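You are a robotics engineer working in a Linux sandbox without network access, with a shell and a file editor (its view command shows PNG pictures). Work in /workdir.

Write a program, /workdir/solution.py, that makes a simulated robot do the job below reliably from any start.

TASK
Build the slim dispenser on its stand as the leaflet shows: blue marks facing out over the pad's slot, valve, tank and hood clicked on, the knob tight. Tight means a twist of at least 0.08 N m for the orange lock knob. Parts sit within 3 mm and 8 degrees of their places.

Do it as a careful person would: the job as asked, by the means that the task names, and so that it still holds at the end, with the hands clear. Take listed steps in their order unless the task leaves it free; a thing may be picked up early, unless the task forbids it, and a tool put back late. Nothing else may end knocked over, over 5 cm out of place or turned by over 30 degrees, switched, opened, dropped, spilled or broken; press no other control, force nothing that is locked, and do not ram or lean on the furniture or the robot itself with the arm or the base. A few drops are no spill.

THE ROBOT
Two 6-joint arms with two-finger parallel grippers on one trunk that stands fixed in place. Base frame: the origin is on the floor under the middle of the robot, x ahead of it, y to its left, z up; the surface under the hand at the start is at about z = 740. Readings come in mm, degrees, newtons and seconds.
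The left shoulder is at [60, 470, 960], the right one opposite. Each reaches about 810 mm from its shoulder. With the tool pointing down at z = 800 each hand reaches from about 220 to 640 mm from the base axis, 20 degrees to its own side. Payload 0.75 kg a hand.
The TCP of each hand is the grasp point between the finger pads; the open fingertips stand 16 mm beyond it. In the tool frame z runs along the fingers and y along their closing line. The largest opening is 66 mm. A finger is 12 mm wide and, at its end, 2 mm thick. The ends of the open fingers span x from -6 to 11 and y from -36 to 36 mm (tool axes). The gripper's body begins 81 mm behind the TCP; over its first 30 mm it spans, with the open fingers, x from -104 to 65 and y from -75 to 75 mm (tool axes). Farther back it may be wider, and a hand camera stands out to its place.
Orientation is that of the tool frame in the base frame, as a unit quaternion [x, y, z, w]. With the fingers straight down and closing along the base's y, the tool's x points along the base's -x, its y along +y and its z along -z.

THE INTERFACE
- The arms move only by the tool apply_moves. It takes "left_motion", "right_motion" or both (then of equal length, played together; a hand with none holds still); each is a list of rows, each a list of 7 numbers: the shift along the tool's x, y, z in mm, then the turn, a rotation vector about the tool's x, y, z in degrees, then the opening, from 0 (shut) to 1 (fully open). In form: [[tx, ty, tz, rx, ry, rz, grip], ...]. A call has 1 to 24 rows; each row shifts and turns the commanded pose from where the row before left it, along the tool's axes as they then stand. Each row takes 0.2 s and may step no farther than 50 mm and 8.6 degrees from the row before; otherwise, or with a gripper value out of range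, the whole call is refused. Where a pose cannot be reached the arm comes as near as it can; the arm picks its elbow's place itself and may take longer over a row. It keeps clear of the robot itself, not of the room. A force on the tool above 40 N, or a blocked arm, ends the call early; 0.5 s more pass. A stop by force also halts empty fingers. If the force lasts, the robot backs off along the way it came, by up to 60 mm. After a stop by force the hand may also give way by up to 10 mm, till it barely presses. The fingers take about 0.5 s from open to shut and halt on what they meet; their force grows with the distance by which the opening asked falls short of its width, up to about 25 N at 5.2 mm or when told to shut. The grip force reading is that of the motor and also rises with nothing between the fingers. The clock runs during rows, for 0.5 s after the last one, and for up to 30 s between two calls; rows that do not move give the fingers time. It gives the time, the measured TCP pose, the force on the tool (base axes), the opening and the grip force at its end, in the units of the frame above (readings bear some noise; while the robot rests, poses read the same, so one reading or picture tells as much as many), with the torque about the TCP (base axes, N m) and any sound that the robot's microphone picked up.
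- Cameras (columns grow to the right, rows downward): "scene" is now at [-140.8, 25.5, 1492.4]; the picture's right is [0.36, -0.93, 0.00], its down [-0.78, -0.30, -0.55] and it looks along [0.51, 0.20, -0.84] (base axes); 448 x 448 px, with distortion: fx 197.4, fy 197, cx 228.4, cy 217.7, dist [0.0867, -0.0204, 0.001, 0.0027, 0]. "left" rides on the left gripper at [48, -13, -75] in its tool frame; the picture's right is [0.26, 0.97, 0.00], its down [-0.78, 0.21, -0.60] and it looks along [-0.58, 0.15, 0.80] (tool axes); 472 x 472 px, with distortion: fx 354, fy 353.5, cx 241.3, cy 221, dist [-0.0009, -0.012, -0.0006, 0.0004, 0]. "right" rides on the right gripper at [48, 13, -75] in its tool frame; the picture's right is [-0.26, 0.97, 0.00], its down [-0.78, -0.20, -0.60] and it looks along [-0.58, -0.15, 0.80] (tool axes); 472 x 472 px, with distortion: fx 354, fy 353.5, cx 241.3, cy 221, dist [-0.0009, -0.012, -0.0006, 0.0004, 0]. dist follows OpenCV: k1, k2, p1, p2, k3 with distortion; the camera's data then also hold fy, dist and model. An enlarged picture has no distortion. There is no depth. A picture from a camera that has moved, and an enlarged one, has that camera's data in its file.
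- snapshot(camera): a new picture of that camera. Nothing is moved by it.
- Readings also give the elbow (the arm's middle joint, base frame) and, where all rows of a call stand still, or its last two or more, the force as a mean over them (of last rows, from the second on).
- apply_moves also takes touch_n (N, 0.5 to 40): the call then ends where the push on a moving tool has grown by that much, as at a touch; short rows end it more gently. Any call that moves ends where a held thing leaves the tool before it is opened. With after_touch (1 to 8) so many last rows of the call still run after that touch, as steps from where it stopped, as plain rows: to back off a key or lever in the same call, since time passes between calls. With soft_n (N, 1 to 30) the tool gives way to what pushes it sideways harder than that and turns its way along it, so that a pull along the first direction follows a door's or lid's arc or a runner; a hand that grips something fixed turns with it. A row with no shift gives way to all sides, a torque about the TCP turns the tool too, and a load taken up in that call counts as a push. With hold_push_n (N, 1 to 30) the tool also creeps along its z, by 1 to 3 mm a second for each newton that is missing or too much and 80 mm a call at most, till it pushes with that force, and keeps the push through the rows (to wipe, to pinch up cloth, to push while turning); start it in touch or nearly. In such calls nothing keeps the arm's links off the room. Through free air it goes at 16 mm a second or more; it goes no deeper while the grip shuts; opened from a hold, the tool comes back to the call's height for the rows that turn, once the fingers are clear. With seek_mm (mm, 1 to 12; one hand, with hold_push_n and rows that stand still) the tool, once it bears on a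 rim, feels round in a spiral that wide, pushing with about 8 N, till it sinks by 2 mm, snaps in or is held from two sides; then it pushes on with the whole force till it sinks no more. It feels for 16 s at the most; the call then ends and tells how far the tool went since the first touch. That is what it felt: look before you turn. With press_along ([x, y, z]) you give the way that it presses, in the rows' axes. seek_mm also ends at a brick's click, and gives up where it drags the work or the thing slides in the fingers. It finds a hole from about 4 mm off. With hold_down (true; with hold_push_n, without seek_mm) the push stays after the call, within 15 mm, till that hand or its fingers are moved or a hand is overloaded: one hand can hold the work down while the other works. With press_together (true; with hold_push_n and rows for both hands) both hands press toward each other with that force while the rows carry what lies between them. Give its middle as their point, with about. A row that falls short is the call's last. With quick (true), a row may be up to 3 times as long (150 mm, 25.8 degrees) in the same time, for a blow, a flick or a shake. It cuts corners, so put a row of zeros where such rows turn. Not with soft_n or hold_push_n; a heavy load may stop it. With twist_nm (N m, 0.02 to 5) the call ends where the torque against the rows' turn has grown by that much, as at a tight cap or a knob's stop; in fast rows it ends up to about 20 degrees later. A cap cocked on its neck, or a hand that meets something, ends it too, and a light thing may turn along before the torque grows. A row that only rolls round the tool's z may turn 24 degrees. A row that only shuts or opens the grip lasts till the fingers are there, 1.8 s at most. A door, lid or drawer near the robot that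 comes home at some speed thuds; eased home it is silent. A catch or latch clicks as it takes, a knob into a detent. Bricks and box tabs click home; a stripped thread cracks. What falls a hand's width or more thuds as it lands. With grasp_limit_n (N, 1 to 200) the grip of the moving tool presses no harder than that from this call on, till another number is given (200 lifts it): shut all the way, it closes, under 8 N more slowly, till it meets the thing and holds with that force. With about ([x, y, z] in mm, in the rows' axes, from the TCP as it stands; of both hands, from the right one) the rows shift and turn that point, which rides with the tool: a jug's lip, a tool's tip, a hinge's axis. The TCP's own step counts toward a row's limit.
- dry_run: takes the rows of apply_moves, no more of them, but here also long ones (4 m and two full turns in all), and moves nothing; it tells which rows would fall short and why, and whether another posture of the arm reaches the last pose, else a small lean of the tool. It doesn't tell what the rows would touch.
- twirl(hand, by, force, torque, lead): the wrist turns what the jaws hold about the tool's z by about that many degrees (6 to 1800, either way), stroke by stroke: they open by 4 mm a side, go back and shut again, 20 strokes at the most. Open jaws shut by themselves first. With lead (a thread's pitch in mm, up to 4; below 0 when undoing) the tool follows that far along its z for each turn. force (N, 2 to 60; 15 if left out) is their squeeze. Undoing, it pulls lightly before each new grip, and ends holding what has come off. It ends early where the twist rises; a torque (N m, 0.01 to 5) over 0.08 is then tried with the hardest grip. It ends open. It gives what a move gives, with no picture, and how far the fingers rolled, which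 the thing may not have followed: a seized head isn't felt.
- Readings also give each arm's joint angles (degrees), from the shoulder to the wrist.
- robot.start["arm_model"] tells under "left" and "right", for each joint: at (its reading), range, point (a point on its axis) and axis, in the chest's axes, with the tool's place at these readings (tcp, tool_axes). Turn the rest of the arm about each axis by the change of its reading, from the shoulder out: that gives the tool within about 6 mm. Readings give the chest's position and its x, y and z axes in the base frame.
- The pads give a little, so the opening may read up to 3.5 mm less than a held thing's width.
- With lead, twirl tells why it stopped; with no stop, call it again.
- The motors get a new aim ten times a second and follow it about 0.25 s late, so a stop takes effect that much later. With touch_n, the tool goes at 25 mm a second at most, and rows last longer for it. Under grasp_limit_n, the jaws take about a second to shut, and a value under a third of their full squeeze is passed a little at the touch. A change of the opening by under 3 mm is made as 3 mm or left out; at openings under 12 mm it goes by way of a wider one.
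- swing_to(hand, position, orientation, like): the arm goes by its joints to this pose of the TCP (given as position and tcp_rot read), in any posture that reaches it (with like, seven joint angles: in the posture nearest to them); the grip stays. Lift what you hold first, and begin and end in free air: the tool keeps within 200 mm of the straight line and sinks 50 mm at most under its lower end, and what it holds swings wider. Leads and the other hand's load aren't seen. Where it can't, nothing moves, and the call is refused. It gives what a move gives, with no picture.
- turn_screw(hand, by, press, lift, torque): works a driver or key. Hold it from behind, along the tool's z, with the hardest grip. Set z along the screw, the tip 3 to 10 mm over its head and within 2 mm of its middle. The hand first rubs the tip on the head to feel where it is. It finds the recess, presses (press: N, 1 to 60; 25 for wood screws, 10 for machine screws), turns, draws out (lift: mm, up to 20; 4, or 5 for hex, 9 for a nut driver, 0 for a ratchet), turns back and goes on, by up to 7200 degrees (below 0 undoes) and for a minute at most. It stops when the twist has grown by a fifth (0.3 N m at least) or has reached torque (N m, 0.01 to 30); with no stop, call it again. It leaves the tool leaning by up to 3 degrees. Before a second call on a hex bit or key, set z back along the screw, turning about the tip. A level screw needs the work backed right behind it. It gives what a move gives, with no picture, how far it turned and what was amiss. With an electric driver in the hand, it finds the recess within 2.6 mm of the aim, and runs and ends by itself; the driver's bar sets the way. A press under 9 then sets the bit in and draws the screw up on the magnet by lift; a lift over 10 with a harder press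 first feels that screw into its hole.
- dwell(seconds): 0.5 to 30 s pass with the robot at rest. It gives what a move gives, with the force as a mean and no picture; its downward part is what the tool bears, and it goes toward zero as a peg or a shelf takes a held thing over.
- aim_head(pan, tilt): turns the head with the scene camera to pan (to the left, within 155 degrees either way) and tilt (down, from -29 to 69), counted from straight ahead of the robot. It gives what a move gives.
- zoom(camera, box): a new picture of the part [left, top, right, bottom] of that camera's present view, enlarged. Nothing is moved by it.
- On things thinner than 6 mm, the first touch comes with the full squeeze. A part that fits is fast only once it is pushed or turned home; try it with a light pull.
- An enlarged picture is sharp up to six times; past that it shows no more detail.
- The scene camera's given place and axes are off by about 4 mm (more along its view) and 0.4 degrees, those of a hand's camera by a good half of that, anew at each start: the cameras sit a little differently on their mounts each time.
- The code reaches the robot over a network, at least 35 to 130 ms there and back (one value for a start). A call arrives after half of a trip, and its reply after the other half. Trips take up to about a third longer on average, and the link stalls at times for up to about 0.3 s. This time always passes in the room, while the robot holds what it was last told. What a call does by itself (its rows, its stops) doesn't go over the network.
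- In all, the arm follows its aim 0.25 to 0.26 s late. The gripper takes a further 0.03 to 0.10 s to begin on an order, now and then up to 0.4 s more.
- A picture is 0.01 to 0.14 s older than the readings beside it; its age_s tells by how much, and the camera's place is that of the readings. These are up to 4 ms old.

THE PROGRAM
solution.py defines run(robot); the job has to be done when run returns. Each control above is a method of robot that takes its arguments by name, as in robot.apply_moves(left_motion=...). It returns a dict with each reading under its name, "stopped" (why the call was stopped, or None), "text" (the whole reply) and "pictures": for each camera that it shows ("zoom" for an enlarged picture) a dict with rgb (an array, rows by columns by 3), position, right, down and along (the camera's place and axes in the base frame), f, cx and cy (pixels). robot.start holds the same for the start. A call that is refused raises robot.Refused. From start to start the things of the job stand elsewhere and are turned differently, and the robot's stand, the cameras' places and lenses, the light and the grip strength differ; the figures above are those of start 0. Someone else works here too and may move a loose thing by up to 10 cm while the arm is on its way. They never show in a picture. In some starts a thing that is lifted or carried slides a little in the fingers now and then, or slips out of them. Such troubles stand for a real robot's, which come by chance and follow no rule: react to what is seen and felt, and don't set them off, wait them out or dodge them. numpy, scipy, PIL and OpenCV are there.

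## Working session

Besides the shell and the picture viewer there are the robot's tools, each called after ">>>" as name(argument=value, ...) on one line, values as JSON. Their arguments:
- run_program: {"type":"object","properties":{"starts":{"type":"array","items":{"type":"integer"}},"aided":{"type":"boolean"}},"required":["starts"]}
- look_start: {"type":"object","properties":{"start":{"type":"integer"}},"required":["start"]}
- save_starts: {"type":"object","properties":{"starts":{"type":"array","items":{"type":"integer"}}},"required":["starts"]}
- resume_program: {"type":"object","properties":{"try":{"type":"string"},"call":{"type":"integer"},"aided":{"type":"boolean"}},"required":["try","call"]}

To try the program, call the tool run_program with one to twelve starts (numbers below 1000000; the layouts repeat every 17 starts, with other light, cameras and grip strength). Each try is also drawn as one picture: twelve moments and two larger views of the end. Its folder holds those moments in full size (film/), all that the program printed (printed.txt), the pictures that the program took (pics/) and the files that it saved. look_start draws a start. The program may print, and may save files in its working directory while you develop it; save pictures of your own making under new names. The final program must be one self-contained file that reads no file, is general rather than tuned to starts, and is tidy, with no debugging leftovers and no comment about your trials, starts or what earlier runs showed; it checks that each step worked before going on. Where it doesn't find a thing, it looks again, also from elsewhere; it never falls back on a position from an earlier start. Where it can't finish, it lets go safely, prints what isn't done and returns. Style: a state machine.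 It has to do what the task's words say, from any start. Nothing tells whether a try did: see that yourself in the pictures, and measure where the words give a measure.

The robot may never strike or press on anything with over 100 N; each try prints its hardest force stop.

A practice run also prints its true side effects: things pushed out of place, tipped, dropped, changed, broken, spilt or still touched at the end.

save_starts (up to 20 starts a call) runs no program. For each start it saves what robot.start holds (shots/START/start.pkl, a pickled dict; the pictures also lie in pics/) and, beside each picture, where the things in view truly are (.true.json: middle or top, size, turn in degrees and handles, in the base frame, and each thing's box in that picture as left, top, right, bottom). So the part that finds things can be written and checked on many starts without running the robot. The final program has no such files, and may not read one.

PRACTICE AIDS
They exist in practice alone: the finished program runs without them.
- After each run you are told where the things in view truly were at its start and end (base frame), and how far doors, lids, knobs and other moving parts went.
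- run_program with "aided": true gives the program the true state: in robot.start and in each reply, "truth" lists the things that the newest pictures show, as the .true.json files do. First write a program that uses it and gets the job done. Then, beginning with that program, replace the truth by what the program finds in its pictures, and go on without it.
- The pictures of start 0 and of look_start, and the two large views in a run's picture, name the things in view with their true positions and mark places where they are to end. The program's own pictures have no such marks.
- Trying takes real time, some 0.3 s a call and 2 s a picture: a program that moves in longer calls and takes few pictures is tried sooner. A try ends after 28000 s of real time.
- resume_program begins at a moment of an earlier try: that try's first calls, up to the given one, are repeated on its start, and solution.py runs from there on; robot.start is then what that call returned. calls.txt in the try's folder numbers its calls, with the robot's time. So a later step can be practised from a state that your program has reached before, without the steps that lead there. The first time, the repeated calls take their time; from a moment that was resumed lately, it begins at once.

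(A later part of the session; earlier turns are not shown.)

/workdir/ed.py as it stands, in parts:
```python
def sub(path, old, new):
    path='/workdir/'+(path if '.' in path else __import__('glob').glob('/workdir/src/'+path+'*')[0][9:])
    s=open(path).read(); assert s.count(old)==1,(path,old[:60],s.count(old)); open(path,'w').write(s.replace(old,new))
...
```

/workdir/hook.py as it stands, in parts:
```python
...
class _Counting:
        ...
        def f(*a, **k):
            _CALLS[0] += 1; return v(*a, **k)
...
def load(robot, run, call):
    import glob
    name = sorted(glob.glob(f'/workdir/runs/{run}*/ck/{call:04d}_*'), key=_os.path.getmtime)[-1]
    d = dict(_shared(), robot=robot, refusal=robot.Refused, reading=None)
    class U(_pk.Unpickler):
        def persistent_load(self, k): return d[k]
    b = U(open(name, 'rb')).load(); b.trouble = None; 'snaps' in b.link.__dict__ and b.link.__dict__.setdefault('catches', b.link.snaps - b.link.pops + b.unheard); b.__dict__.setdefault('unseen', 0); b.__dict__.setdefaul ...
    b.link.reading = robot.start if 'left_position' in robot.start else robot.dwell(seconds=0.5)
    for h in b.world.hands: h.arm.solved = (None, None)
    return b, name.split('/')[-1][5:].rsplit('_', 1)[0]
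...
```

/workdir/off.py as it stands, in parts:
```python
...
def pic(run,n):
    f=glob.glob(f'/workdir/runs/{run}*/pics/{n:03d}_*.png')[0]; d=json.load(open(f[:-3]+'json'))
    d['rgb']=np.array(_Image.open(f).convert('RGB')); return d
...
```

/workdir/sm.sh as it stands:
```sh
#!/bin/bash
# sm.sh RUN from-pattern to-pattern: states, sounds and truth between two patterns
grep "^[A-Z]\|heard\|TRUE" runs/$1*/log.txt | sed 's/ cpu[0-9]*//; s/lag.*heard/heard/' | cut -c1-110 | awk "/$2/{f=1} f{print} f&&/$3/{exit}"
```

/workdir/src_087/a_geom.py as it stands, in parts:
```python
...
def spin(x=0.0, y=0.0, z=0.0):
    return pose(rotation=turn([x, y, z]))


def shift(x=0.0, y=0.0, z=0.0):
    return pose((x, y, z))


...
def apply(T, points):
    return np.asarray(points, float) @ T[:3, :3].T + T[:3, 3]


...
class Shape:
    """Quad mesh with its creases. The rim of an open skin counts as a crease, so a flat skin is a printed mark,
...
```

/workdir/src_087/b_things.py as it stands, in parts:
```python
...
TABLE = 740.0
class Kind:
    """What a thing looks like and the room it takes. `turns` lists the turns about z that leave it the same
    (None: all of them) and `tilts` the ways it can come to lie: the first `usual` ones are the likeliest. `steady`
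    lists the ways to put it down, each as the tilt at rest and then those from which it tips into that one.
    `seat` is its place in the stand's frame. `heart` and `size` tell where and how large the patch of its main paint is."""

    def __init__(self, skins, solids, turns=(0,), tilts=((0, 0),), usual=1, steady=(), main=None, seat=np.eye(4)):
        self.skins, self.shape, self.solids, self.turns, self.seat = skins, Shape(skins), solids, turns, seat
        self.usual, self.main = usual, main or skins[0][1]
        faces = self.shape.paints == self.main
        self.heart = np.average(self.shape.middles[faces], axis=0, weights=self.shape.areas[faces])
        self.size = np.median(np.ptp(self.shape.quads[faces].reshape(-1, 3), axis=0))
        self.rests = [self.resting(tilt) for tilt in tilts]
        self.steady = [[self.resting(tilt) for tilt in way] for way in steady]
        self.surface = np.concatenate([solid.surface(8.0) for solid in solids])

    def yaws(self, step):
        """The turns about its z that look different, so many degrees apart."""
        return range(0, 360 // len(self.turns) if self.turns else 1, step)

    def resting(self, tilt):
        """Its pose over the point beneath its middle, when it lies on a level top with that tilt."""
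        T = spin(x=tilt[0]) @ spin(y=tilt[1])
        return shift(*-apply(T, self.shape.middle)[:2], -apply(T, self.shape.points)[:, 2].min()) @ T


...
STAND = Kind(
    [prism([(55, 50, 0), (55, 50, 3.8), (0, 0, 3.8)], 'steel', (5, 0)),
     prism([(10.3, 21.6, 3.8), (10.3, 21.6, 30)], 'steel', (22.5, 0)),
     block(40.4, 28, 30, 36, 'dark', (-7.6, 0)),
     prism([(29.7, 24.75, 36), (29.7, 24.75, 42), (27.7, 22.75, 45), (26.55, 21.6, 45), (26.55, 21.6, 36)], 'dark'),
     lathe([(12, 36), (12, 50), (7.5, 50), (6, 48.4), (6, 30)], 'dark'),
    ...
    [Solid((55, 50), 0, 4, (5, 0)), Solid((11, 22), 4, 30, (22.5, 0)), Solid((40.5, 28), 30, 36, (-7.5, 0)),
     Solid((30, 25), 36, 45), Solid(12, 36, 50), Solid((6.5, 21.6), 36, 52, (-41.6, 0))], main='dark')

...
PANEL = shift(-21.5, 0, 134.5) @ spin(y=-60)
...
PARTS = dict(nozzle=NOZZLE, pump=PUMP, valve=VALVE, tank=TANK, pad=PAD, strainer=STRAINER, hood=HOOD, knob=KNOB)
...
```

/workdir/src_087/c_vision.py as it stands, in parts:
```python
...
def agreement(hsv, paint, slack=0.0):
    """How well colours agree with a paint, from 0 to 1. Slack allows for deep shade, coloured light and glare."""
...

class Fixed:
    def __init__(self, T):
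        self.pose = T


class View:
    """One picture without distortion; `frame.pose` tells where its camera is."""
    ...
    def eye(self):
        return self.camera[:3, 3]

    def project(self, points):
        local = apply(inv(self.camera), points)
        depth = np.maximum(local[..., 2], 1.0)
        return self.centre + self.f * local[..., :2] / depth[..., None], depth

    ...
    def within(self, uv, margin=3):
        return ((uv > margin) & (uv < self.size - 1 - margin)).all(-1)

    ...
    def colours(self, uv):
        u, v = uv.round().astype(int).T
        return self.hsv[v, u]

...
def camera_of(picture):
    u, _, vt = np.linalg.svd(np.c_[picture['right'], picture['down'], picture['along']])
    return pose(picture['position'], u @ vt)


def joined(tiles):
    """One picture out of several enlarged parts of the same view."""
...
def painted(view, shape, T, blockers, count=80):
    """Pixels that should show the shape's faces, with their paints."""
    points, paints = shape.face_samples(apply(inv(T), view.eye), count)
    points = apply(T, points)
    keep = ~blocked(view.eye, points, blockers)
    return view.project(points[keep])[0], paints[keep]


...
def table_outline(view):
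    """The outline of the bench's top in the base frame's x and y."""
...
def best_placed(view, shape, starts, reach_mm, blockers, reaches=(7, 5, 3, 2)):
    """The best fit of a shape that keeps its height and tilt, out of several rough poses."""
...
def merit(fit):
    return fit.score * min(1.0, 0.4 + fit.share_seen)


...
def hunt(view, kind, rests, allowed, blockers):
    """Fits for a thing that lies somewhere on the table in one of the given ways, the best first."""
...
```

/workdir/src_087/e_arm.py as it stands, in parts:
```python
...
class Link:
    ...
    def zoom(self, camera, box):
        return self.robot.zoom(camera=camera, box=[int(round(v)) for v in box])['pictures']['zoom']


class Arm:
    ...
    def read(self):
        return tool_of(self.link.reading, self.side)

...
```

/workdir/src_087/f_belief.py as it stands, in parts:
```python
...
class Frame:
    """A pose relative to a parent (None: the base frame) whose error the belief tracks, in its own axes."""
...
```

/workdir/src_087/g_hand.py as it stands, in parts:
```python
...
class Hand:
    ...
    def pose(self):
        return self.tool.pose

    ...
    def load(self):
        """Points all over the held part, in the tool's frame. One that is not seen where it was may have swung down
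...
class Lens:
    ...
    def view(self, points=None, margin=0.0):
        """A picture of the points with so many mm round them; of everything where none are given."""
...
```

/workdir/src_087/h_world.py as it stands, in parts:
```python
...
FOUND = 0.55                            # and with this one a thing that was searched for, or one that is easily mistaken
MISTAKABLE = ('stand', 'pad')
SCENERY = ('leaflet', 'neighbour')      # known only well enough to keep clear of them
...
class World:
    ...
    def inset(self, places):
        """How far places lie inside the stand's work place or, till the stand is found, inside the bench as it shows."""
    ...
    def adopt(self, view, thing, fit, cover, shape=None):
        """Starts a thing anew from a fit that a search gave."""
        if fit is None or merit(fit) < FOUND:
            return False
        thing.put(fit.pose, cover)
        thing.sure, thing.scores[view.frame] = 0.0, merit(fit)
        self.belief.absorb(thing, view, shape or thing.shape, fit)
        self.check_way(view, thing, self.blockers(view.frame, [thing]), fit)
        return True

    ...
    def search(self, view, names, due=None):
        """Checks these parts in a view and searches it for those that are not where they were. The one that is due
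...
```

```bash
cd /workdir && cat > fp.py <<'EOF'
"""first panoramas of all runs, one per start"""
exec(open('/workdir/off.py').read())
import re
STANDS={**{l:(420,90) for l in (0,4,6,8)},**{l:(520,-10) for l in (1,3,5)},**{l:(470,40) for l in (2,9,14,15,16)},7:(470,140),10:(420,-10),11:(470,-60),13:(470,-60),12:(470,90)}
def firsts(lo=44):
    out={}
    for d in sorted(glob.glob('/workdir/runs/*_start*')):
        s=int(d.split('start')[-1]); 
        if s<lo or s in out or not os.path.exists(d+'/calls.txt'): continue
        ps=sorted((int(p.split('/')[-1].split('_')[0]),p) for p in glob.glob(d+'/pics/*.png'))
        k=[i for i,(n,p) in enumerate(ps) if n>0 and 'scene' in p]
        if k and ps[k[0]][0]<40: out[s]=(d.split('/')[-1],[n for n,_ in ps[k[0]+1:k[0]+7]])
    return out
def first_view(run,ns): return View(joined([pic(run,n) for n in ns]))
EOF
cat > t90.py <<'EOF'
exec(open('/workdir/fp.py').read())
from multiprocessing import Pool
F=firsts()
def one(s):
    run,ns=F[s]
    try: view=first_view(run,ns)
    except Exception as e: return f'{s} {e}'
    true=np.r_[STANDS[s%17],TABLE]
    o=type('W',(),dict(outline=table_outline(view),stand=type('S',(),dict(found=False))))()
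    allowed=lambda p: (view.eye[2]-p[...,2]>0.45*np.linalg.norm(p-view.eye,axis=-1))&(World.inset(o,p)>0)
    right=best_placed(view,STAND.shape,[pose(true)@spin(z=a) for a in (0,)],25,())
    twin=best_placed(view,STAND.shape,[pose(true)@spin(z=a) for a in (168,180,192)],25,())
    others=hunt(view,STAND,STAND.rests,lambda p: allowed(p)&(np.linalg.norm((p-true)[...,:2],axis=-1)>80),())
    return f'{s} L{s%17} merit {merit(right):.2f} edges {right.edges:.2f} like {right.likeness:.2f} paint {right.paint:.2f} | twin {merit(twin):.2f} {twin.likeness:.2f} | other {merit(others[0]) if others else 0:.2f} {max([f.likeness for f in others],default=0):.2f}'
with Pool(2) as p:
    for r in p.imap(one,sorted(F)): print(r,flush=True)
EOF
time OMP_NUM_THREADS=1 timeout 560 python t90.py > /tmp/t90.txt 2>&1; wc -l /tmp/t90.txt; sort -k4 -n /tmp/t90.txt | head -14; echo; sort -k13 -n -r /tmp/t90.txt | head -4; echo;  sort -k17 -n -r /tmp/t90.txt | head -4
```

```text
133 /tmp/t90.txt
72 L4 merit 0.46 edges 0.66 like 0.66 paint 0.96 | twin 0.26 0.49 | other 0.21 0.35
175 L5 merit 0.55 edges 0.64 like 0.64 paint 1.00 | twin 0.38 0.58 | other 0.30 0.42
109 L7 merit 0.58 edges 0.58 like 0.58 paint 1.00 | twin 0.53 0.53 | other 0.34 0.34
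58 L7 merit 0.58 edges 0.58 like 0.58 paint 1.00 | twin 0.53 0.53 | other 0.35 0.35
75 L7 merit 0.58 edges 0.58 like 0.58 paint 1.00 | twin 0.53 0.53 | other 0.32 0.40
126 L7 merit 0.59 edges 0.59 like 0.59 paint 1.00 | twin 0.54 0.54 | other 0.34 0.34
177 L7 merit 0.59 edges 0.59 like 0.59 paint 1.00 | twin 0.52 0.54 | other 0.31 0.31
178 L8 merit 0.59 edges 0.59 like 0.59 paint 0.94 | twin 0.48 0.48 | other 0.32 0.33
76 L8 merit 0.59 edges 0.59 like 0.59 paint 0.94 | twin 0.46 0.46 | other 0.40 0.40
92 L7 merit 0.59 edges 0.59 like 0.59 paint 1.00 | twin 0.52 0.52 | other 0.35 0.35
143 L7 merit 0.60 edges 0.60 like 0.60 paint 1.00 | twin 0.53 0.54 | other 0.34 0.39
160 L7 merit 0.60 edges 0.60 like 0.60 paint 1.00 | twin 0.49 0.49 | other 0.34 0.36
110 L8 merit 0.61 edges 0.61 like 0.61 paint 0.94 | twin 0.49 0.49 | other 0.34 0.36
161 L8 merit 0.61 edges 0.61 like 0.61 paint 0.96 | twin 0.49 0.49 | other 0.41 0.44

77 L9 merit 0.71 edges 0.71 like 0.71 paint 0.97 | twin 0.60 0.62 | other 0.37 0.38
86 L1 merit 0.69 edges 0.69 like 0.69 paint 0.97 | twin 0.59 0.62 | other 0.37 0.37
73 L5 merit 0.67 edges 0.67 like 0.67 paint 1.00 | twin 0.57 0.58 | other 0.35 0.35
154 L1 merit 0.68 edges 0.68 like 0.68 paint 0.98 | twin 0.57 0.60 | other 0.36 0.36

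128 L9 merit 0.68 edges 0.68 like 0.68 paint 0.97 | twin 0.53 0.58 | other 0.43 0.43
176 L6 merit 0.68 edges 0.68 like 0.68 paint 0.97 | twin 0.48 0.49 | other 0.42 0.42
129 L10 merit 0.64 edges 0.64 like 0.64 paint 0.97 | twin 0.46 0.48 | other 0.42 0.42
120 L1 merit 0.64 edges 0.64 like 0.64 paint 0.97 | twin 0.50 0.57 | other 0.42 0.42
real	5m32.574s
user	10m43.417s
sys	0m5.623s
```

```bash
cd /workdir && cat > t91.py <<'EOF'
exec(open('/workdir/fp.py').read())
from multiprocessing import Pool
F=firsts()
def one(s):
    run,ns=F[s]
    view=first_view(run,ns)
    true=np.r_[STANDS[s%17],TABLE]
    fit=best_placed(view,STAND.shape,[pose(true)],25,())
    spots,paints=painted(view,STAND.shape,fit.pose,(),200)
    c=view.colours(spots)
    out={p:(agreement(c[paints==p],p).mean(),np.median(c[paints==p],axis=0)) for p in ('dark','steel')}
    px=view.soft[::3,::3].reshape(-1,3); h=view.hsv[::3,::3].reshape(-1,3)
    keep=(h[:,1]<0.3)&(px.max(1)<250); px=px[keep]; top=px[px.sum(1)>np.percentile(px.sum(1),85)].mean(0)
    uv=view.project(apply(pose(true)@shift(200)@PANEL,np.array([(x,y,0) for x in range(-100,101,10) for y in range(-150,151,10)],float)))[0]
    uv=uv[view.within(uv)].round().astype(int); L=view.soft[uv[:,1],uv[:,0]]; L=np.median(L[L.sum(1)>np.percentile(L.sum(1),50)],axis=0)
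    return f"{s} L{s%17} merit {merit(fit):.2f} dark {out['dark'][0]:.2f} {np.round(out['dark'][1]*(1,100,100))} steel {out['steel'][0]:.2f} {np.round(out['steel'][1]*(1,100,100))} white {np.round(top)} {top[0]/top[1]:.3f} {top[2]/top[1]:.3f} leaf {np.round(L)} {L[0]/L[1]:.3f} {L[2]/L[1]:.3f}"
with Pool(2) as p:
    for r in p.imap(one,[s for s in sorted(F) if s>=140 or s==72]): print(r,flush=True)
EOF
time OMP_NUM_THREADS=1 timeout 200 python t91.py 2>&1 | sed 's/  */ /g; s/\. / /g; s/\.\]/]/g' | sort -k6 -n | cut -c1-150
```

```text
72 L4 merit 0.46 dark 0.84 [24 37 12] steel 0.00 [27 30 57] white [229 197 174] 1.160 0.885 leaf [228 194 166] 1.173 0.856
161 L8 merit 0.61 dark 0.90 [32 9 12] steel 0.96 [40 10 64] white [190 188 182] 1.010 0.967 leaf [187 184 173] 1.017 0.943
175 L5 merit 0.55 dark 0.90 [25 29 10] steel 0.27 [30 25 46] white [208 186 166] 1.119 0.894 leaf [209 185 161] 1.128 0.872
178 L8 merit 0.59 dark 0.90 [205 16 12] steel 0.95 [187 7 55] white [206 216 216] 0.957 1.002 leaf [206 214 210] 0.965 0.983
144 L8 merit 0.62 dark 0.93 [220 17 10] steel 0.96 [214 8 46] white [193 194 195] 0.995 1.007 leaf [192 191 189] 1.005 0.987
158 L5 merit 0.63 dark 0.95 [34 5 11] steel 0.93 [40 8 49] white [207 199 191] 1.039 0.957 leaf [205 196 185] 1.044 0.941
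164 L11 merit 0.67 dark 0.96 [30 15 12] steel 0.92 [35 16 52] white [209 196 182] 1.067 0.927 leaf [208 193 175] 1.077 0.906
147 L11 merit 0.67 dark 0.97 [27 11 11] steel 0.91 [33 11 51] white [195 189 183] 1.032 0.968 leaf [194 187 178] 1.038 0.951
156 L3 merit 0.65 dark 0.98 [44 8 12] steel 0.88 [51 7 46] white [196 193 187] 1.011 0.965 leaf [195 192 183] 1.015 0.953
171 L1 merit 0.70 dark 0.98 [98 5 13] steel 0.94 [47 8 55] white [235 233 223] 1.011 0.960 leaf [236 232 220] 1.018 0.945
173 L3 merit 0.69 dark 0.98 [15 10 11] steel 0.87 [27 12 52] white [207 200 194] 1.036 0.973 leaf [207 199 191] 1.041 0.960
176 L6 merit 0.68 dark 0.98 [97 6 11] steel 0.91 [52 5 44] white [195 195 189] 1.002 0.968 leaf [194 191 178] 1.016 0.935
174 L4 merit 0.71 dark 0.99 [186 9 11] steel 0.92 [112 3 47] white [216 216 209] 1.000 0.967 leaf [215 213 201] 1.009 0.944
140 L4 merit 0.72 dark 1.00 [34 9 10] steel 0.90 [41 12 48] white [211 202 187] 1.042 0.927 leaf [210 200 182] 1.049 0.911
142 L6 merit 0.72 dark 1.00 [38 8 10] steel 0.90 [46 8 44] white [201 195 183] 1.033 0.938 leaf [200 192 176] 1.040 0.914
143 L7 merit 0.60 dark 1.00 [200 5 11] steel 0.98 [64 3 49] white [203 202 197] 1.006 0.974 leaf [204 201 192] 1.015 0.957
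145 L9 merit 0.67 dark 1.00 [197 7 11] steel 0.90 [69 3 48] white [202 202 198] 1.002 0.984 leaf [202 200 192] 1.011 0.961
146 L10 merit 0.71 dark 1.00 [207 6 8] steel 0.88 [37 5 38] white [183 181 175] 1.010 0.965 leaf [175 171 161] 1.021 0.938
148 L12 merit 0.68 dark 1.00 [204 11 9] steel 0.78 [93 3 35] white [182 186 183] 0.980 0.986 leaf [182 184 178] 0.988 0.963
149 L13 merit 0.68 dark 1.00 [24 10 12] steel 0.90 [29 9 49] white [201 198 192] 1.017 0.969 leaf [195 191 183] 1.019 0.961
150 L14 merit 0.66 dark 1.00 [207 15 12] steel 0.93 [203 10 46] white [206 210 209] 0.978 0.995 leaf [206 209 204] 0.987 0.977
151 L15 merit 0.68 dark 1.00 [29 16 13] steel 0.91 [33 14 55] white [214 205 193] 1.044 0.942 leaf [208 200 187] 1.044 0.935
152 L16 merit 0.65 dark 1.00 [66 4 12] steel 0.97 [46 6 58] white [208 206 201] 1.011 0.974 leaf [208 205 197] 1.016 0.963
153 L0 merit 0.71 dark 1.00 [34 3 15] steel 0.91 [40 5 52] white [210 206 197] 1.021 0.959 leaf [208 202 189] 1.029 0.936
154 L1 merit 0.68 dark 1.00 [215 8 9] steel 0.82 [40 5 39] white [186 184 178] 1.012 0.968 leaf [186 183 175] 1.016 0.961
155 L2 merit 0.69 dark 1.00 [155 7 9] steel 0.85 [54 4 38] white [188 185 177] 1.017 0.959 leaf [184 179 167] 1.028 0.938
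157 L4 merit 0.71 dark 1.00 [211 21 12] steel 1.00 [205 12 54] white [191 206 213] 0.927 1.037 leaf [190 203 208] 0.934 1.020
159 L6 merit 0.69 dark 1.00 [-9 8 10] steel 0.92 [22 9 41] white [185 170 159] 1.090 0.937 leaf [181 164 149] 1.103 0.910
160 L7 merit 0.60 dark 1.00 [154 8 10] steel 0.96 [79 6 51] white [196 197 188] 0.992 0.951 leaf [195 196 185] 0.995 0.943
162 L9 merit 0.69 dark 1.00 [26 13 11] steel 0.89 [33 15 50] white [205 196 185] 1.046 0.942 leaf [203 193 179] 1.051 0.926
163 L10 merit 0.75 dark 1.00 [36 5 9] steel 0.89 [37 9 44] white [191 183 173] 1.044 0.947 leaf [190 181 168] 1.051 0.931
165 L12 merit 0.64 dark 1.00 [229 6 14] steel 0.89 [24 3 55] white [233 227 221] 1.027 0.972 leaf [233 226 218] 1.030 0.966
166 L13 merit 0.69 dark 1.00 [193 12 10] steel 0.86 [158 5 41] white [189 192 187] 0.985 0.977 leaf [188 189 181] 0.994 0.957
167 L14 merit 0.72 dark 1.00 [134 7 9] steel 0.83 [79 8 40] white [184 187 177] 0.983 0.948 leaf [183 185 173] 0.987 0.937
168 L15 merit 0.70 dark 1.00 [29 9 11] steel 0.93 [35 11 51] white [201 192 182] 1.047 0.947 leaf [198 189 177] 1.050 0.940
169 L16 merit 0.66 dark 1.00 [194 7 7] steel 0.94 [103 3 43] white [171 172 168] 0.992 0.975 leaf [171 171 164] 0.999 0.960
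170 L0 merit 0.69 dark 1.00 [208 11 13] steel 0.92 [188 2 52] white [208 208 205] 1.001 0.986 leaf [206 205 200] 1.007 0.975
172 L2 merit 0.72 dark 1.00 [32 5 11] steel 0.85 [35 9 48] white [199 192 185] 1.039 0.963 leaf [199 191 182] 1.043 0.954
177 L7 merit 0.59 dark 1.00 [46 6 9] steel 0.90 [40 8 49] white [201 199 192] 1.009 0.965 leaf [202 199 190] 1.012 0.954
179 L9 merit 0.69 dark 1.00 [196 12 10] steel 0.87 [147 4 46] white [188 195 193] 0.966 0.989 leaf [188 193 187] 0.976 0.967
real	0m16.402s
user	0m27.876s
sys	0m2.336s
```

```bash
cd /workdir && cat src/e_arm.py | sed -n 1,75p; sed -n 1,60p src/g_hand.py; cat > t92.py <<'EOF'
exec(open('/workdir/fp.py').read())
F=firsts()
def white(rgb):
    px=cv2.blur(rgb,(3,3)).reshape(-1,3).astype(float)
    px=px[(np.ptp(px,axis=1)<0.33*px.max(1))&(px.max(1)<250)]
    top=px[px.sum(1)>np.percentile(px.sum(1),85)]
    return np.median(top,axis=0),len(px)/rgb[...,0].size
rows=[]
for s in sorted(F):
    run=F[s][0]; true=np.r_[STANDS[s%17],TABLE]; row=[s]
    for cam in ('scene','left','right'):
        d=json.load(open(f'runs/{run}/pics/000_{cam}.json')); d['rgb']=np.array(_Image.open(f'runs/{run}/pics/000_{cam}.png').convert('RGB'))
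        d.setdefault('f',d.get('fx'))
        w,share=white(d['rgb']); view=View(d)
        uv=view.project(apply(pose(true)@shift(200)@PANEL,np.array([(x,y,0) for x in range(-140,101,5) for y in range(-150,151,5)],float)))[0]
        uv=uv[view.within(uv)].round().astype(int); L=view.soft[uv[:,1],uv[:,0]]; L=L[L.sum(1)>350]
        L=np.median(L[L.sum(1)>np.percentile(L.sum(1),50)],axis=0) if len(L)>60 else np.full(3,np.nan)
        row+=[w[0]/w[1],w[2]/w[1],L[0]/L[1],L[2]/L[1],w[1]]
    rows.append(row)
R=np.array(rows); np.set_printoptions(precision=3)
for i,cam in enumerate(('scene','left','right')):
    A=R[:,1+5*i:6+5*i]
    print(cam,'median',np.nanmedian(A,0),'sd',np.nanstd(A,0),'min',np.nanmin(A,0),'max',np.nanmax(A,0),'n leaf',np.isfinite(A[:,2]).sum())
    E=A[:,:2]-A[:,2:4]; print('   err sd',np.nanstd(E,0),'max',np.nanmax(E,0),'min',np.nanmin(E,0))
print(np.corrcoef(R[:,1],R[:,6])[0,1],np.corrcoef(R[:,2],R[:,7])[0,1])
for r in R:
    if r[0] in (72,175,157,159): print(r)
EOF
python t92.py
```

```text
# --------------------------------------------------------------------------- moving an arm

STIFFNESS = np.array([1.5, 3.8, 3.2, 0.5, 1.0, 0.3])        # N m per degree
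JITTER = np.diag([0.45, 0.45, 0.45, 0.2, 0.2, 0.2]) ** 2    # the error that each move brings anew


class Setback(Exception):
    """A step did not work out; the state machine decides how to go on."""


def nudged(T, twist):
    return pose(T[:3, 3] + twist[:3], turn(twist[3:]) @ T[:3, :3])


def twist_between(A, B):
    return np.r_[B[:3, 3] - A[:3, 3], turn_of(B @ inv(A))]


def line(A, B, mm=35.0, degrees=7.0):
    far, turned = gap(A, B)
    n = int(max(1, np.ceil(far / mm), np.ceil(turned / degrees)))
    return [blend(A, B, (i + 1) / n) for i in range(n)]


class Link:
    """The robot with its newest reading. A catch snaps as it takes and pops as it lets go, which tells how many hold."""

    def __init__(self, robot):
        self.robot, self.reading, self.catches = robot, robot.start, 0

    def call(self, control, **arguments):
        self.reading = getattr(self.robot, control)(**arguments)
        for row in self.reading['text'].split('\n'):
            if row.startswith('heard'):
                self.catches += row.count('snap') - row.count('pop')
        return self.reading

    def snapshot(self, camera):
        return self.robot.snapshot(camera=camera)['pictures'][camera]

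    def zoom(self, camera, box):
        return self.robot.zoom(camera=camera, box=[int(round(v)) for v in box])['pictures']['zoom']


class Arm:
    """Moves one arm in terms of its readings. Each joint trails its aim by a steady sag and by the slack of its
    friction, on the side that it last came from; both are learnt as it goes, while the tool touches nothing."""

    def __init__(self, link, side):
        self.link, self.side = link, side
        self.chain = Chain(link.robot.start['arm_model'][side], chest_of(link.robot.start))
        self.aim, self.solved = self.read, (None, None)
        self.sag, self.scale, self.ways = np.zeros(6), np.ones(6), np.zeros(6)
        self.cover = np.diag(np.r_[np.full(6, 0.4), np.full(6, 0.2)] ** 2)
        self.grip, self.touching = min(self.width / WIDEST, 1.0), False

    def reading(self, name):
        return np.array(self.link.reading[self.side + '_' + name], float)

    @property
    def read(self):
        return tool_of(self.link.reading, self.side)

    @property
    def width(self):
        return float(self.reading('grip_width'))

    @property
    def force(self):
        return self.reading('wrist_force')

    @property
    def q(self):
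        if self.solved[0] is not self.link.reading:
            q = self.chain.solve(self.read)


# --------------------------------------------------------------------------- a hand with its camera

FLEX = spread(1.8, 0.6)                 # what the joints' offsets leave unexplained
BODY_SHAPE = Shape([moved(block(*solid.half[:2], -solid.half[2], solid.half[2], 'dark'), solid.placed) for solid in BODY])
LIMB_SHAPE = Shape([block(35, 35, -20, 325, 'dark')])


def beyond(vector, mm):
    """What is left of a vector past its first so many mm."""
    return vector * max(1 - mm / max(np.linalg.norm(vector), 0.1), 0)


class Hand:
    """One arm in terms of where its tool truly is."""

    def __init__(self, link, belief, side):
        self.link, self.side, self.arm = link, side, Arm(link, side)
        self.chain = self.arm.chain
        self.joints = Joints(belief, self.arm)
        self.tool = Frame(belief, np.eye(4), self.joints, FLEX)
        picture = link.robot.start['pictures'][side]
        self.camera = Frame(belief, inv(self.arm.read) @ camera_of(picture), self.tool, spread(2.4, 0.25))
        self.lens = Lens(link, side, picture, self.camera)
        self.low, self.high = (self.chain.limits + (5, -5)).T
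        self.low[[2, 4]] = 20, 14
        self.held, self.held_width, self.drifted_at = None, 0.0, self.arm.read
        self.landed, self.veer = self.pose, np.zeros(3)
        self.home = self.chain.solve(leaning(self.chain.shoulder + (230, 0, 75), 0, 0))

    @property
    def pose(self):
        return self.tool.pose

    @property
    def q(self):
        return self.arm.q + self.joints.offsets

    @property
    def width(self):
        return round(self.arm.width, 1)

    def posture(self, T):
        """True joint angles for a true pose, or None where the arm cannot take it."""
        q = self.chain.solve(T @ inv(self.tool.local))
        return q if self.allows(q) else None

    def allows(self, q):
        return ((self.low < q - self.joints.offsets) & (q - self.joints.offsets < self.high)).all(-1)

    def elbow(self, T):
        """How far the elbow is bent in a pose; 0 where the arm cannot take it."""
        return 0.0 if self.posture(T) is None else self.posture(T)[2]

    def strain(self, T):
        """How awkward one pose or many are for the arm, from 0 to infinity."""
        q = self.chain.solve(T @ inv(self.tool.local))
        near = np.maximum(self.low + (10, 15, 50, 70, 25, 25) - q, q - self.high + (10, 10, 25, 70, 12, 25))
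        return np.where(self.allows(q), (np.maximum(near / (10, 10, 20, 40, 15, 20), 0) ** 2).sum(-1), np.inf)
scene median [  1.      0.985   1.018   0.946 203.   ] sd [ 0.036  0.028  0.036  0.029 13.621] min [  0.925   0.891   0.946   0.828 165.   ] max [  1.159   1.089   1.191   1.051 238.   ] n leaf 133
   err sd [0.006 0.013] max [-0.002  0.065] min [-0.034  0.002]
left median [  1.011   0.957   1.016   0.944 190.   ] sd [ 0.029  0.028  0.028  0.025 17.745] min [  0.942   0.889   0.944   0.88  145.   ] max [  1.096   1.028   1.1     1.018 242.   ] n leaf 133
   err sd [0.006 0.016] max [0.005 0.051] min [-0.021 -0.007]
right median [  1.017   0.95    1.018   0.95  191.   ] sd [ 0.028  0.024  0.029  0.023 18.424] min [  0.876   0.888   0.873   0.887 125.   ] max [  1.131   1.043   1.136   1.041 235.   ] n leaf 118
   err sd [0.003 0.004] max [0.005 0.014] min [-0.008 -0.019]
0.06417126254945738 0.3239740298583602
[ 72.      1.159   0.891   1.191   0.828 201.      0.975   0.944   0.973   0.94  162.      1.033   0.923     nan     nan 209.   ]
[157.      0.925   1.024   0.946   1.003 212.      1.016   0.979   1.018   0.983 193.      1.006   0.956     nan     nan 180.   ]
[159.      1.085   0.952   1.102   0.904 165.      0.979   1.      0.996   0.956 193.      1.004   0.96    1.005   0.962 225.   ]
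[175.      1.108   0.903   1.131   0.863 195.      1.047   0.948   1.064   0.907 211.      1.015   0.944   1.019   0.943 197.   ]
```

```bash
cd /workdir && ./sm.sh 088_start168 "APPROACH tank" "APPROACH pad" | head -120; for s in 168 169 170 171 172 173 174 176 177 178 179; do echo -n "$s: hood aligns $(grep -ac '^ALIGN hood' runs/088_start$s/log.txt) tank $(grep -ac '^ALIGN tank' runs/088_start$s/log.txt) str $(grep -ac '^ALIGN strainer' runs/088_start$s/log.txt) pops $(grep -ac 'heard.*pop' runs/088_start$s/log.txt); "; done
```

```text
APPROACH tank left 59 55 10.0 aside[ 10.  120.   -0.2] #204
GRASP #208
   TRUE  body(319, 93, 768, 90, 128)
LIFT #219
   TRUE  body(318, 93, 800, 90, -53)
CARRY #221
   TRUE  body(335, 85, 903, 91, 63)
   TRUE  body(323, 93, 1009, 90, 89)
   TRUE  body(328, 118, 955, 68, -143)
   TRUE  body(376, 156, 905, 40, -156)
   TRUE  body(451, 168, 921, 12, -172)
  t270 l7 at[ 469.2  158.9 1009.5] heard: thud, thud, thud 
SETBACK the tank slipped
RECOVER #232
SURVEY #233
   TRUE  valve(564, -59, 754, 90) body(332, 97, 773, 90, 13)
SCOUT #241
SETBACK the valve is nowhere to be seen
RECOVER #255
SURVEY #255
SCOUT #261
PLAN #273
APPROACH pad right 46 55 8.7 aside[   9.8 -233.5    7.9] #273
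168: hood aligns 1 tank 1 str 1 pops 2; 169: hood aligns 1 tank 1 str 1 pops 1; 170: hood aligns 1 tank 1 str 1 pops 2; 171: hood aligns 1 tank 1 str 1 pops 2; 172: hood aligns 2 tank 1 str 1 pops 2; 173: hood aligns 2 tank 5 str 1 pops 4; 174: hood aligns 1 tank 1 str 1 pops 1; 176: hood aligns 1 tank 1 str 1 pops 1; 177: hood aligns 1 tank 1 str 1 pops 1; 178: hood aligns 1 tank 1 str 1 pops 1; 179: hood aligns 1 tank 6 str 1 pops 5; 
```

```bash
cd /workdir && ./sm.sh 088_start168 "APPROACH pad" "APPROACH strainer" | grep -v "^LIFT\|^GRASP\|^CARRY\|^SURVEY\|^RECOVER\|^PLAN" | cut -c1-100 | head -130
```

```text
APPROACH pad right 46 55 8.7 aside[   9.8 -233.5    7.9] #273
SET_DOWN pad right 46.4 55 7.9 aside[   9.8 -233.5    7.9] #291
RELEASE pad [239.7 -29.6 119.3] 1 #297
APPROACH pump right 28 31 13.0 aside[-187.4  -85.4   14.4] #306
   TRUE  valve(565, -59, 754, 90)
   TRUE  valve(564, -59, 813, 90)
   TRUE  valve(326, -54, 793, 88)
SET_DOWN pump right 27.7 31 8.7 aside[-187.4  -85.4   14.5] #324
RELEASE pump [206.2 -37.8  90. ] 1 #330
   TRUE  valve(319, -54, 754, 90)
APPROACH pump right 28 36 1.5 seat #339
   TRUE  valve(318, -54, 754, 91)
   TRUE  valve(319, -53, 790, 91)
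   TRUE  valve(467, 44, 871, 1)
   TRUE  valve(467, 44, 870, 1)
ALIGN pump right 27.7 36 0.7 seat #360
   TRUE  valve(467, 43, 868, 1)
   TRUE  valve(472, 38, 856, 0)
   TRUE  valve(469, 40, 850, 2)
   TRUE  valve(469, 40, 849, 2)
   TRUE  valve(472, 40, 849, 1)
   TRUE  valve(472, 40, 848, 1)
   TRUE  valve(469, 40, 846, 1)
INSERT pump [ 0.3 14.6  0.3] 0 #374
   TRUE  valve(470, 41, 832, 0)
RELEASE pump [1.1 0.4 0.7] 0 #387
VERIFY pump [1.1 0.4 0.7] 0 #389
   TRUE  valve(470, 40, 832, 0)
APPROACH valve left 22 24 8.4 seat #400
SETBACK the valve is not where it was
PRESS valve [0.6 0.3 0.1] 0 #414
VERIFY valve [0.1 0.4 0.6] 0 #430
PRESS valve [0.2 0.4 0.6] 0 #431
VERIFY valve [0.2 0.2 0.3] 0 #448
   TRUE  valve(470, 39, 832, 0)
PRESS valve [0.3 0.  0.4] 0 #449
VERIFY valve [ 0.4 -0.3  0.2] 0 #465
   TRUE  valve(471, 39, 832, 0)
PRESS valve [ 0.5 -0.3  0.4] 0 #466
VERIFY valve [ 0.4 -0.3  0.3] 0 #483
   TRUE  valve(470, 39, 832, 0)
SETBACK the valve does not go home
APPROACH valve left 22 35 0.4 seat #491
   TRUE  valve(469, 38, 863, 1)
   TRUE  valve(467, 37, 870, 0)
ALIGN valve left 21.9 35 0.1 seat #512
   TRUE  valve(468, 37, 870, 0)
   TRUE  valve(469, 40, 856, 0)
   TRUE  valve(469, 40, 850, 0)
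   TRUE  valve(469, 40, 849, 0)
   TRUE  valve(471, 39, 845, 0)
   TRUE  valve(471, 40, 844, 0)
INSERT valve [ 0.6 11.1  0.1] 0 #524
   TRUE  valve(469, 41, 832, 1)
CLICK valve [0.1 0.5 1.3] 0 #538
RELEASE valve [2.3 0.2 3.3] 0 #542
VERIFY valve [2.3 0.2 3.3] 0 #544
   TRUE  valve(471, 40, 832, 0)
PRESS valve [0.3 0.3 0.3] 0 #546
VERIFY valve [0.2 0.4 0.3] 0 #564
   TRUE  valve(470, 40, 832, 0)
PRESS valve [0.2 0.4 0.3] 0 #565
VERIFY valve [0.2 0.2 0.2] 0 #581
   TRUE  valve(470, 39, 832, 0)
PRESS valve [0.4 0.3 0.3] 0 #582
VERIFY valve [ 0.4 -0.1  0.3] 0 #600
   TRUE  valve(470, 40, 832, 0)
PRESS valve [ 0.3 -0.1  0.3] 0 #601
VERIFY valve [ 0.5 -0.4  0.3] 0 #618
   TRUE  valve(469, 40, 832, 0)
SETBACK the valve does not go home
APPROACH valve left 22 25 0.3 seat #626
   TRUE  valve(470, 40, 832, 1)
   TRUE  valve(471, 41, 863, 1)
   TRUE  valve(471, 40, 870, 0)
   TRUE  valve(471, 39, 870, 0)
ALIGN valve left 21.9 26 0.0 seat #645
   TRUE  valve(472, 39, 872, 0)
   TRUE  valve(472, 39, 873, 0)
   TRUE  valve(467, 44, 852, 0)
   TRUE  valve(467, 43, 853, 0)
   TRUE  valve(469, 40, 853, 2)
   TRUE  valve(467, 41, 848, 1)
   TRUE  valve(468, 41, 848, 1)
   TRUE  valve(468, 41, 845, 1)
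   TRUE  valve(469, 41, 845, 1)
INSERT valve [ 0.6 12.3  0.7] 0 #659
   TRUE  valve(468, 44, 839, 1)
ALIGN valve left 21.9 26 0.0 seat #668
   TRUE  valve(471, 42, 846, 1)
   TRUE  valve(467, 42, 845, 0)
   TRUE  valve(468, 41, 845, 0)
INSERT valve [ 1.  13.4  0.6] 0 #680
   TRUE  valve(468, 41, 832, 1)
CLICK valve [0.2 0.2 0.8] 0 #691
RELEASE valve [1.3 0.7 0.6] 0 #695
VERIFY valve [1.3 0.7 0.6] 0 #697
   TRUE  valve(471, 40, 832, 0)
PRESS valve [0.3 0.5 0.3] 0 #699
VERIFY valve [0.1 0.9 0.4] 0 #716
   TRUE  valve(470, 40, 832, 0)
PRESS valve [0.2 1.1 0.3] 0 #717
VERIFY valve [0.1 0.4 0.2] 0 #733
PRESS valve [0.3 0.4 0.2] 0 #734
VERIFY valve [0.3 0.1 0.2] 0 #751
   TRUE  valve(470, 39, 832, 0)
PRESS valve [ 0.3 -0.1  0.3] 0 #752
VERIFY valve [ 0.5 -0.3  0.3] 0 #770
APPROACH tank right 56 35 12.4 aside[-20.  120.   -0.7] #778
   TRUE  body(332, 97, 774, 90, 12)
   TRUE  body(332, 96, 805, 89, 11)
   TRUE  body(335, 109, 827, 87, 37)
   TRUE  body(344, 111, 835, 72, 72)
   TRUE  body(367, 117, 853, 50, 117)
   TRUE  body(397, 120, 866, 23, 150)
   TRUE  body(452, 161, 849, 1, 166)
SET_DOWN tank right 56.9 34 11.9 aside[-20.  120.   -0.7] #805
RELEASE tank [121.4 -32.9 104.3] 1 #808
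   TRUE  body(450, 162, 816, 0, 167)
APPROACH tank left 56 35 0.3 seat #817
   TRUE  body(448, 166, 829, 2, 167)
   TRUE  body(433, 166, 866, 13, 180)
   TRUE  body(427, 154, 893, 23, -154)
   TRUE  body(430, 126, 930, 21, -125)
   TRUE  body(439, 82, 969, 6, -96)
   TRUE  body(472, 40, 949, 1, -90)
ALIGN tank left 56.9 35 0.5 seat #845
   TRUE  body(473, 39, 949, 1, -90)
   TRUE  body(471, 43, 933, 1, -90)
   TRUE  body(470, 43, 933, 1, -90)
```

```bash
cd /workdir && cat ed.py && cat > e1.py <<'EOF'
from ed import *
sub('c', '''class Fixed:
''', '''def white_balance(rgb):
    """Gains that take a strong colour cast out of a camera's pictures, going by the brightest pale things in one."""
    pixels = cv2.blur(rgb, (3, 3)).reshape(-1, 3) + 1.0
    brightness = pixels.sum(1) * (np.ptp(pixels, axis=1) < 0.33 * pixels.max(1)) * (pixels.max(1) < 250)
    white = np.median(pixels[np.argsort(-brightness)[:np.count_nonzero(brightness) // 7 + 1]], axis=0)
    cast = np.clip(white / white[1], 0.85, 1.2)
    return np.clip(cast, (0.99, 1, 0.94), (1.035, 1, 0.995)) / cast


class Fixed:
''')
sub('e', '''        self.robot, self.reading, self.catches = robot, robot.start, 0
''', '''        self.robot, self.reading, self.catches = robot, robot.start, 0
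        self.gains = {camera: white_balance(picture['rgb']) for camera, picture in robot.start['pictures'].items()}
''')
sub('e', '''        return self.robot.zoom(camera=camera, box=[int(round(v)) for v in box])['pictures']['zoom']
''', '''        picture = self.robot.zoom(camera=camera, box=[int(round(v)) for v in box])['pictures']['zoom']
        return dict(picture, rgb=np.minimum(picture['rgb'] * self.gains[camera] + 0.5, 255).astype(np.uint8))
''')
EOF
python e1.py; grep -n "class Lens" -A42 src/f_belief.py src/c_vision.py src/g_hand.py | cut -d- -f3- | head -60; grep -n "yaws(" src/*.py | cut -c1-170; python - <<'EOF'
import pickle,glob
f=glob.glob('/workdir/shots/*/start.pkl')[0]; d=pickle.load(open(f,'rb')); print(d['pictures'].keys(), {k:(v['rgb'].dtype,v['rgb'].shape) for k,v in d['pictures'].items()})
EOF
```

```text
def sub(path, old, new):
    path='/workdir/'+(path if '.' in path else __import__('glob').glob('/workdir/src/'+path+'*')[0][9:])
    s=open(path).read(); assert s.count(old)==1,(path,old[:60],s.count(old)); open(path,'w').write(s.replace(old,new))
def cut(path, start, end, new):
    """replaces from start up to (not including) end"""
    path='/workdir/'+(path if '.' in path else __import__('glob').glob('/workdir/src/'+path+'*')[0][9:])
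    s=open(path).read(); assert s.count(start)==1,(path,start,s.count(start)); i=s.index(start); j=s.index(end,i+1) if end else len(s); open(path,'w').write(s[:i]+new+s[j:])
src/g_hand.py:202:class Lens:
    """Takes enlarged pictures of given places."""

    def __init__(self, link, name, picture, frame):
        self.link, self.name, self.frame = link, name, frame
        self.f, self.centre, self.size = picture['f'], np.array([picture['cx'], picture['cy']]), len(picture['rgb'])

    def pixels(self, points):
        local = apply(inv(self.frame.pose), points)
        return self.centre + self.f * local[..., :2] / np.maximum(local[..., 2:], 1.0)

    def covers(self, points, share=0.2):
        return (np.abs(self.pixels(points) - self.size / 2) < self.size / 2).all(-1).mean() > share

    def view(self, points=None, margin=0.0):
        """A picture of the points with so many mm round them; of everything where none are given."""
        low, high = np.zeros(2), np.full(2, self.size)
        if points is not None:
            uv = self.pixels(points)
            extra = self.f * margin / np.linalg.norm(points - self.frame.pose[:3, 3], axis=1).min()
            low, high = np.clip(uv.min(0) - extra, 0, self.size), np.clip(uv.max(0) + extra, 0, self.size)
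        half = max((high - low).max(), self.size / 6) / 2
        middle = np.clip((low + high) / 2, half, self.size - half)
        return View(self.link.zoom(self.name, [*(middle - half), *(middle + half)]), self.frame)
src/b_things.py:24:    def yaws(self, step):
src/c_vision.py:339:    turns = [spin(z=137.5 * i) @ spin(y=np.degrees(np.arccos((i + 0.5) / 24 - 1))) @ spin(z=z) for i in range(48) for z in kind.yaws(30)]
src/c_vision.py:349:        turned = [spin(z=yaw) @ rest for yaw in (range(0, 360, 12) if abs(rest[2, 2]) < 0.99 else kind.yaws(12))]
src/h_world.py:235:        askew = product((-24, -8, 8, 24), (-24, -8, 8, 24), kind.yaws(15))
dict_keys(['scene', 'right', 'left']) {'scene': (dtype('uint8'), (448, 448, 3)), 'right': (dtype('uint8'), (472, 472, 3)), 'left': (dtype('uint8'), (472, 472, 3))}
```

```bash
cd /workdir && cat > e1.py <<'EOF'
from ed import *
sub('b', '''    `seat` is its place in the stand's frame. `heart` and `size` tell where and how large the patch of its main paint is."""

    def __init__(self, skins, solids, turns=(0,), tilts=((0, 0),), usual=1, steady=(), main=None, seat=np.eye(4)):
        self.skins, self.shape, self.solids, self.turns, self.seat = skins, Shape(skins), solids, turns, seat
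        self.usual, self.main = usual, main or skins[0][1]
''', '''    `seat` is its place in the stand's frame. `heart` and `size` tell where and how large the patch of its main paint is.
    A thing that is `bolted` to the bench has its front toward whoever works there."""

    def __init__(self, skins, solids, turns=(0,), tilts=((0, 0),), usual=1, steady=(), main=None, seat=np.eye(4), bolted=False):
        self.skins, self.shape, self.solids, self.turns, self.seat = skins, Shape(skins), solids, turns, seat
        self.usual, self.main, self.bolted = usual, main or skins[0][1], bolted
''')
sub('b', '''        """The turns about its z that look different, so many degrees apart."""
        return range(0, 360 // len(self.turns) if self.turns else 1, step)
''', '''        """The turns about its z that it may have and that look different, so many degrees apart."""
        return range(-60, 61, step) if self.bolted else range(0, 360 // len(self.turns) if self.turns else 1, step)
''')
sub('b', "(-41.6, 0))], main='dark')", "(-41.6, 0))], main='dark', bolted=True)")
sub('h', '''MISTAKABLE = (''', '''FAINT = 0.5                             # the stand is dark on dark, so it is found with less
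MISTAKABLE = (''')
sub('h', "if fit is None or merit(fit) < FOUND:", "if fit is None or merit(fit) < (FAINT if thing is self.stand else FOUND):")
EOF
python e1.py; sed -i "s/b.__dict__.setdefault('cant', np.eye(4));/b.__dict__.setdefault('cant', np.eye(4)); b.link.__dict__.setdefault('gains', dict(scene=1., left=1., right=1.));/" hook.py
cat > t93.py <<'EOF'
exec(open('/workdir/fp.py').read())
from multiprocessing import Pool
F=firsts()
def start(run,cam): return np.array(_Image.open(f'runs/{run}/pics/000_{cam}.png').convert('RGB'))
G={s:white_balance(start(F[s][0],'scene')) for s in F}
order=sorted(G,key=lambda s:-np.abs(G[s]-1).sum())[:10]
log=lambda *a:None
def one(a):
    s,wb=a; run,ns=F[s]
    b=ck('088_start175',8); b.now=''; w=b.world
    for h in w.hands: h.blockers=lambda own: []
    tiles=[pic(run,n) for n in ns]
    if wb:
        for t in tiles: t['rgb']=np.minimum(t['rgb']*G[s]+0.5,255).astype(np.uint8)
    frame=Frame(w.belief,camera_of(tiles[0]),None,np.diag([3,3,6,.35,.35,.35])**2); w.head=type('L',(),dict(frame=frame))()
    view=View(joined(tiles),frame); w.search(view,list(PARTS))
    return f"{s} wb={wb} {np.round(G[s]*100)} "+' '.join(f"{n[:4]}:{t.scores.get(frame,0)*t.found:.2f}" for n,t in w.things.items() if n not in SCENERY)
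with Pool(2) as p:
    for r in p.imap(one,[(s,wb) for s in order for wb in (0,1)]): print(r,flush=True)
EOF
time OMP_NUM_THREADS=1 timeout 500 python t93.py 2>&1 | tail -22
```

```text
72 wb=0 [ 89. 100. 105.] stan:0.00 rack:0.00 hold:0.00 nozz:0.00 pump:0.00 valv:0.00 tank:0.00 pad:0.00 stra:0.00 hood:0.00 knob:0.00
72 wb=1 [ 89. 100. 105.] stan:0.67 rack:0.84 hold:0.79 nozz:0.75 pump:0.71 valv:0.80 tank:0.82 pad:0.92 stra:0.87 hood:0.88 knob:0.80
95 wb=0 [ 90. 100. 103.] stan:0.68 rack:0.81 hold:0.80 nozz:0.00 pump:0.74 valv:0.83 tank:0.75 pad:0.92 stra:0.89 hood:0.00 knob:0.74
95 wb=1 [ 90. 100. 103.] stan:0.69 rack:0.87 hold:0.82 nozz:0.77 pump:0.74 valv:0.83 tank:0.75 pad:0.92 stra:0.89 hood:0.82 knob:0.75
175 wb=0 [ 93. 100. 104.] stan:0.55 rack:0.86 hold:0.78 nozz:0.00 pump:0.71 valv:0.82 tank:0.84 pad:0.91 stra:0.75 hood:0.84 knob:0.81
175 wb=1 [ 93. 100. 104.] stan:0.64 rack:0.86 hold:0.78 nozz:0.77 pump:0.71 valv:0.82 tank:0.84 pad:0.91 stra:0.75 hood:0.84 knob:0.81
157 wb=0 [107. 100.  97.] stan:0.70 rack:0.85 hold:0.84 nozz:0.80 pump:0.74 valv:0.85 tank:0.82 pad:0.94 stra:0.89 hood:0.92 knob:0.80
157 wb=1 [107. 100.  97.] stan:0.71 rack:0.85 hold:0.84 nozz:0.80 pump:0.74 valv:0.85 tank:0.82 pad:0.94 stra:0.89 hood:0.92 knob:0.80
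59 wb=0 [100. 100.  91.] stan:0.65 rack:0.84 hold:0.91 nozz:0.74 pump:0.69 valv:0.83 tank:0.73 pad:0.94 stra:0.67 hood:0.81 knob:0.72
59 wb=1 [100. 100.  91.] stan:0.64 rack:0.84 hold:0.90 nozz:0.73 pump:0.69 valv:0.83 tank:0.73 pad:0.94 stra:0.74 hood:0.81 knob:0.73
51 wb=0 [104. 100.  95.] stan:0.66 rack:0.85 hold:0.82 nozz:0.80 pump:0.71 valv:0.85 tank:0.81 pad:0.90 stra:0.84 hood:0.87 knob:0.80
51 wb=1 [104. 100.  95.] stan:0.66 rack:0.85 hold:0.82 nozz:0.80 pump:0.71 valv:0.84 tank:0.80 pad:0.90 stra:0.84 hood:0.87 knob:0.80
130 wb=0 [106. 100.  98.] stan:0.70 rack:0.85 hold:0.86 nozz:0.79 pump:0.71 valv:0.82 tank:0.89 pad:0.92 stra:0.89 hood:0.85 knob:0.79
130 wb=1 [106. 100.  98.] stan:0.70 rack:0.85 hold:0.85 nozz:0.78 pump:0.71 valv:0.82 tank:0.89 pad:0.92 stra:0.89 hood:0.84 knob:0.79
110 wb=0 [106. 100.  98.] stan:0.62 rack:0.84 hold:0.83 nozz:0.79 pump:0.73 valv:0.84 tank:0.77 pad:0.91 stra:0.87 hood:0.86 knob:0.80
110 wb=1 [106. 100.  98.] stan:0.61 rack:0.85 hold:0.82 nozz:0.80 pump:0.73 valv:0.82 tank:0.77 pad:0.91 stra:0.87 hood:0.86 knob:0.78
103 wb=0 [ 96. 100. 104.] stan:0.64 rack:0.83 hold:0.75 nozz:0.74 pump:0.68 valv:0.81 tank:0.85 pad:0.89 stra:0.82 hood:0.85 knob:0.79
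103 wb=1 [ 96. 100. 104.] stan:0.64 rack:0.83 hold:0.75 nozz:0.76 pump:0.68 valv:0.80 tank:0.85 pad:0.89 stra:0.84 hood:0.85 knob:0.79
67 wb=0 [104. 100.  97.] stan:0.67 rack:0.85 hold:0.83 nozz:0.76 pump:0.73 valv:0.84 tank:0.89 pad:0.91 stra:0.84 hood:0.85 knob:0.81
67 wb=1 [104. 100.  97.] stan:0.67 rack:0.85 hold:0.83 nozz:0.77 pump:0.73 valv:0.82 tank:0.89 pad:0.91 stra:0.84 hood:0.85 knob:0.81
real	1m41.104s
user	3m2.318s
sys	0m3.048s
```

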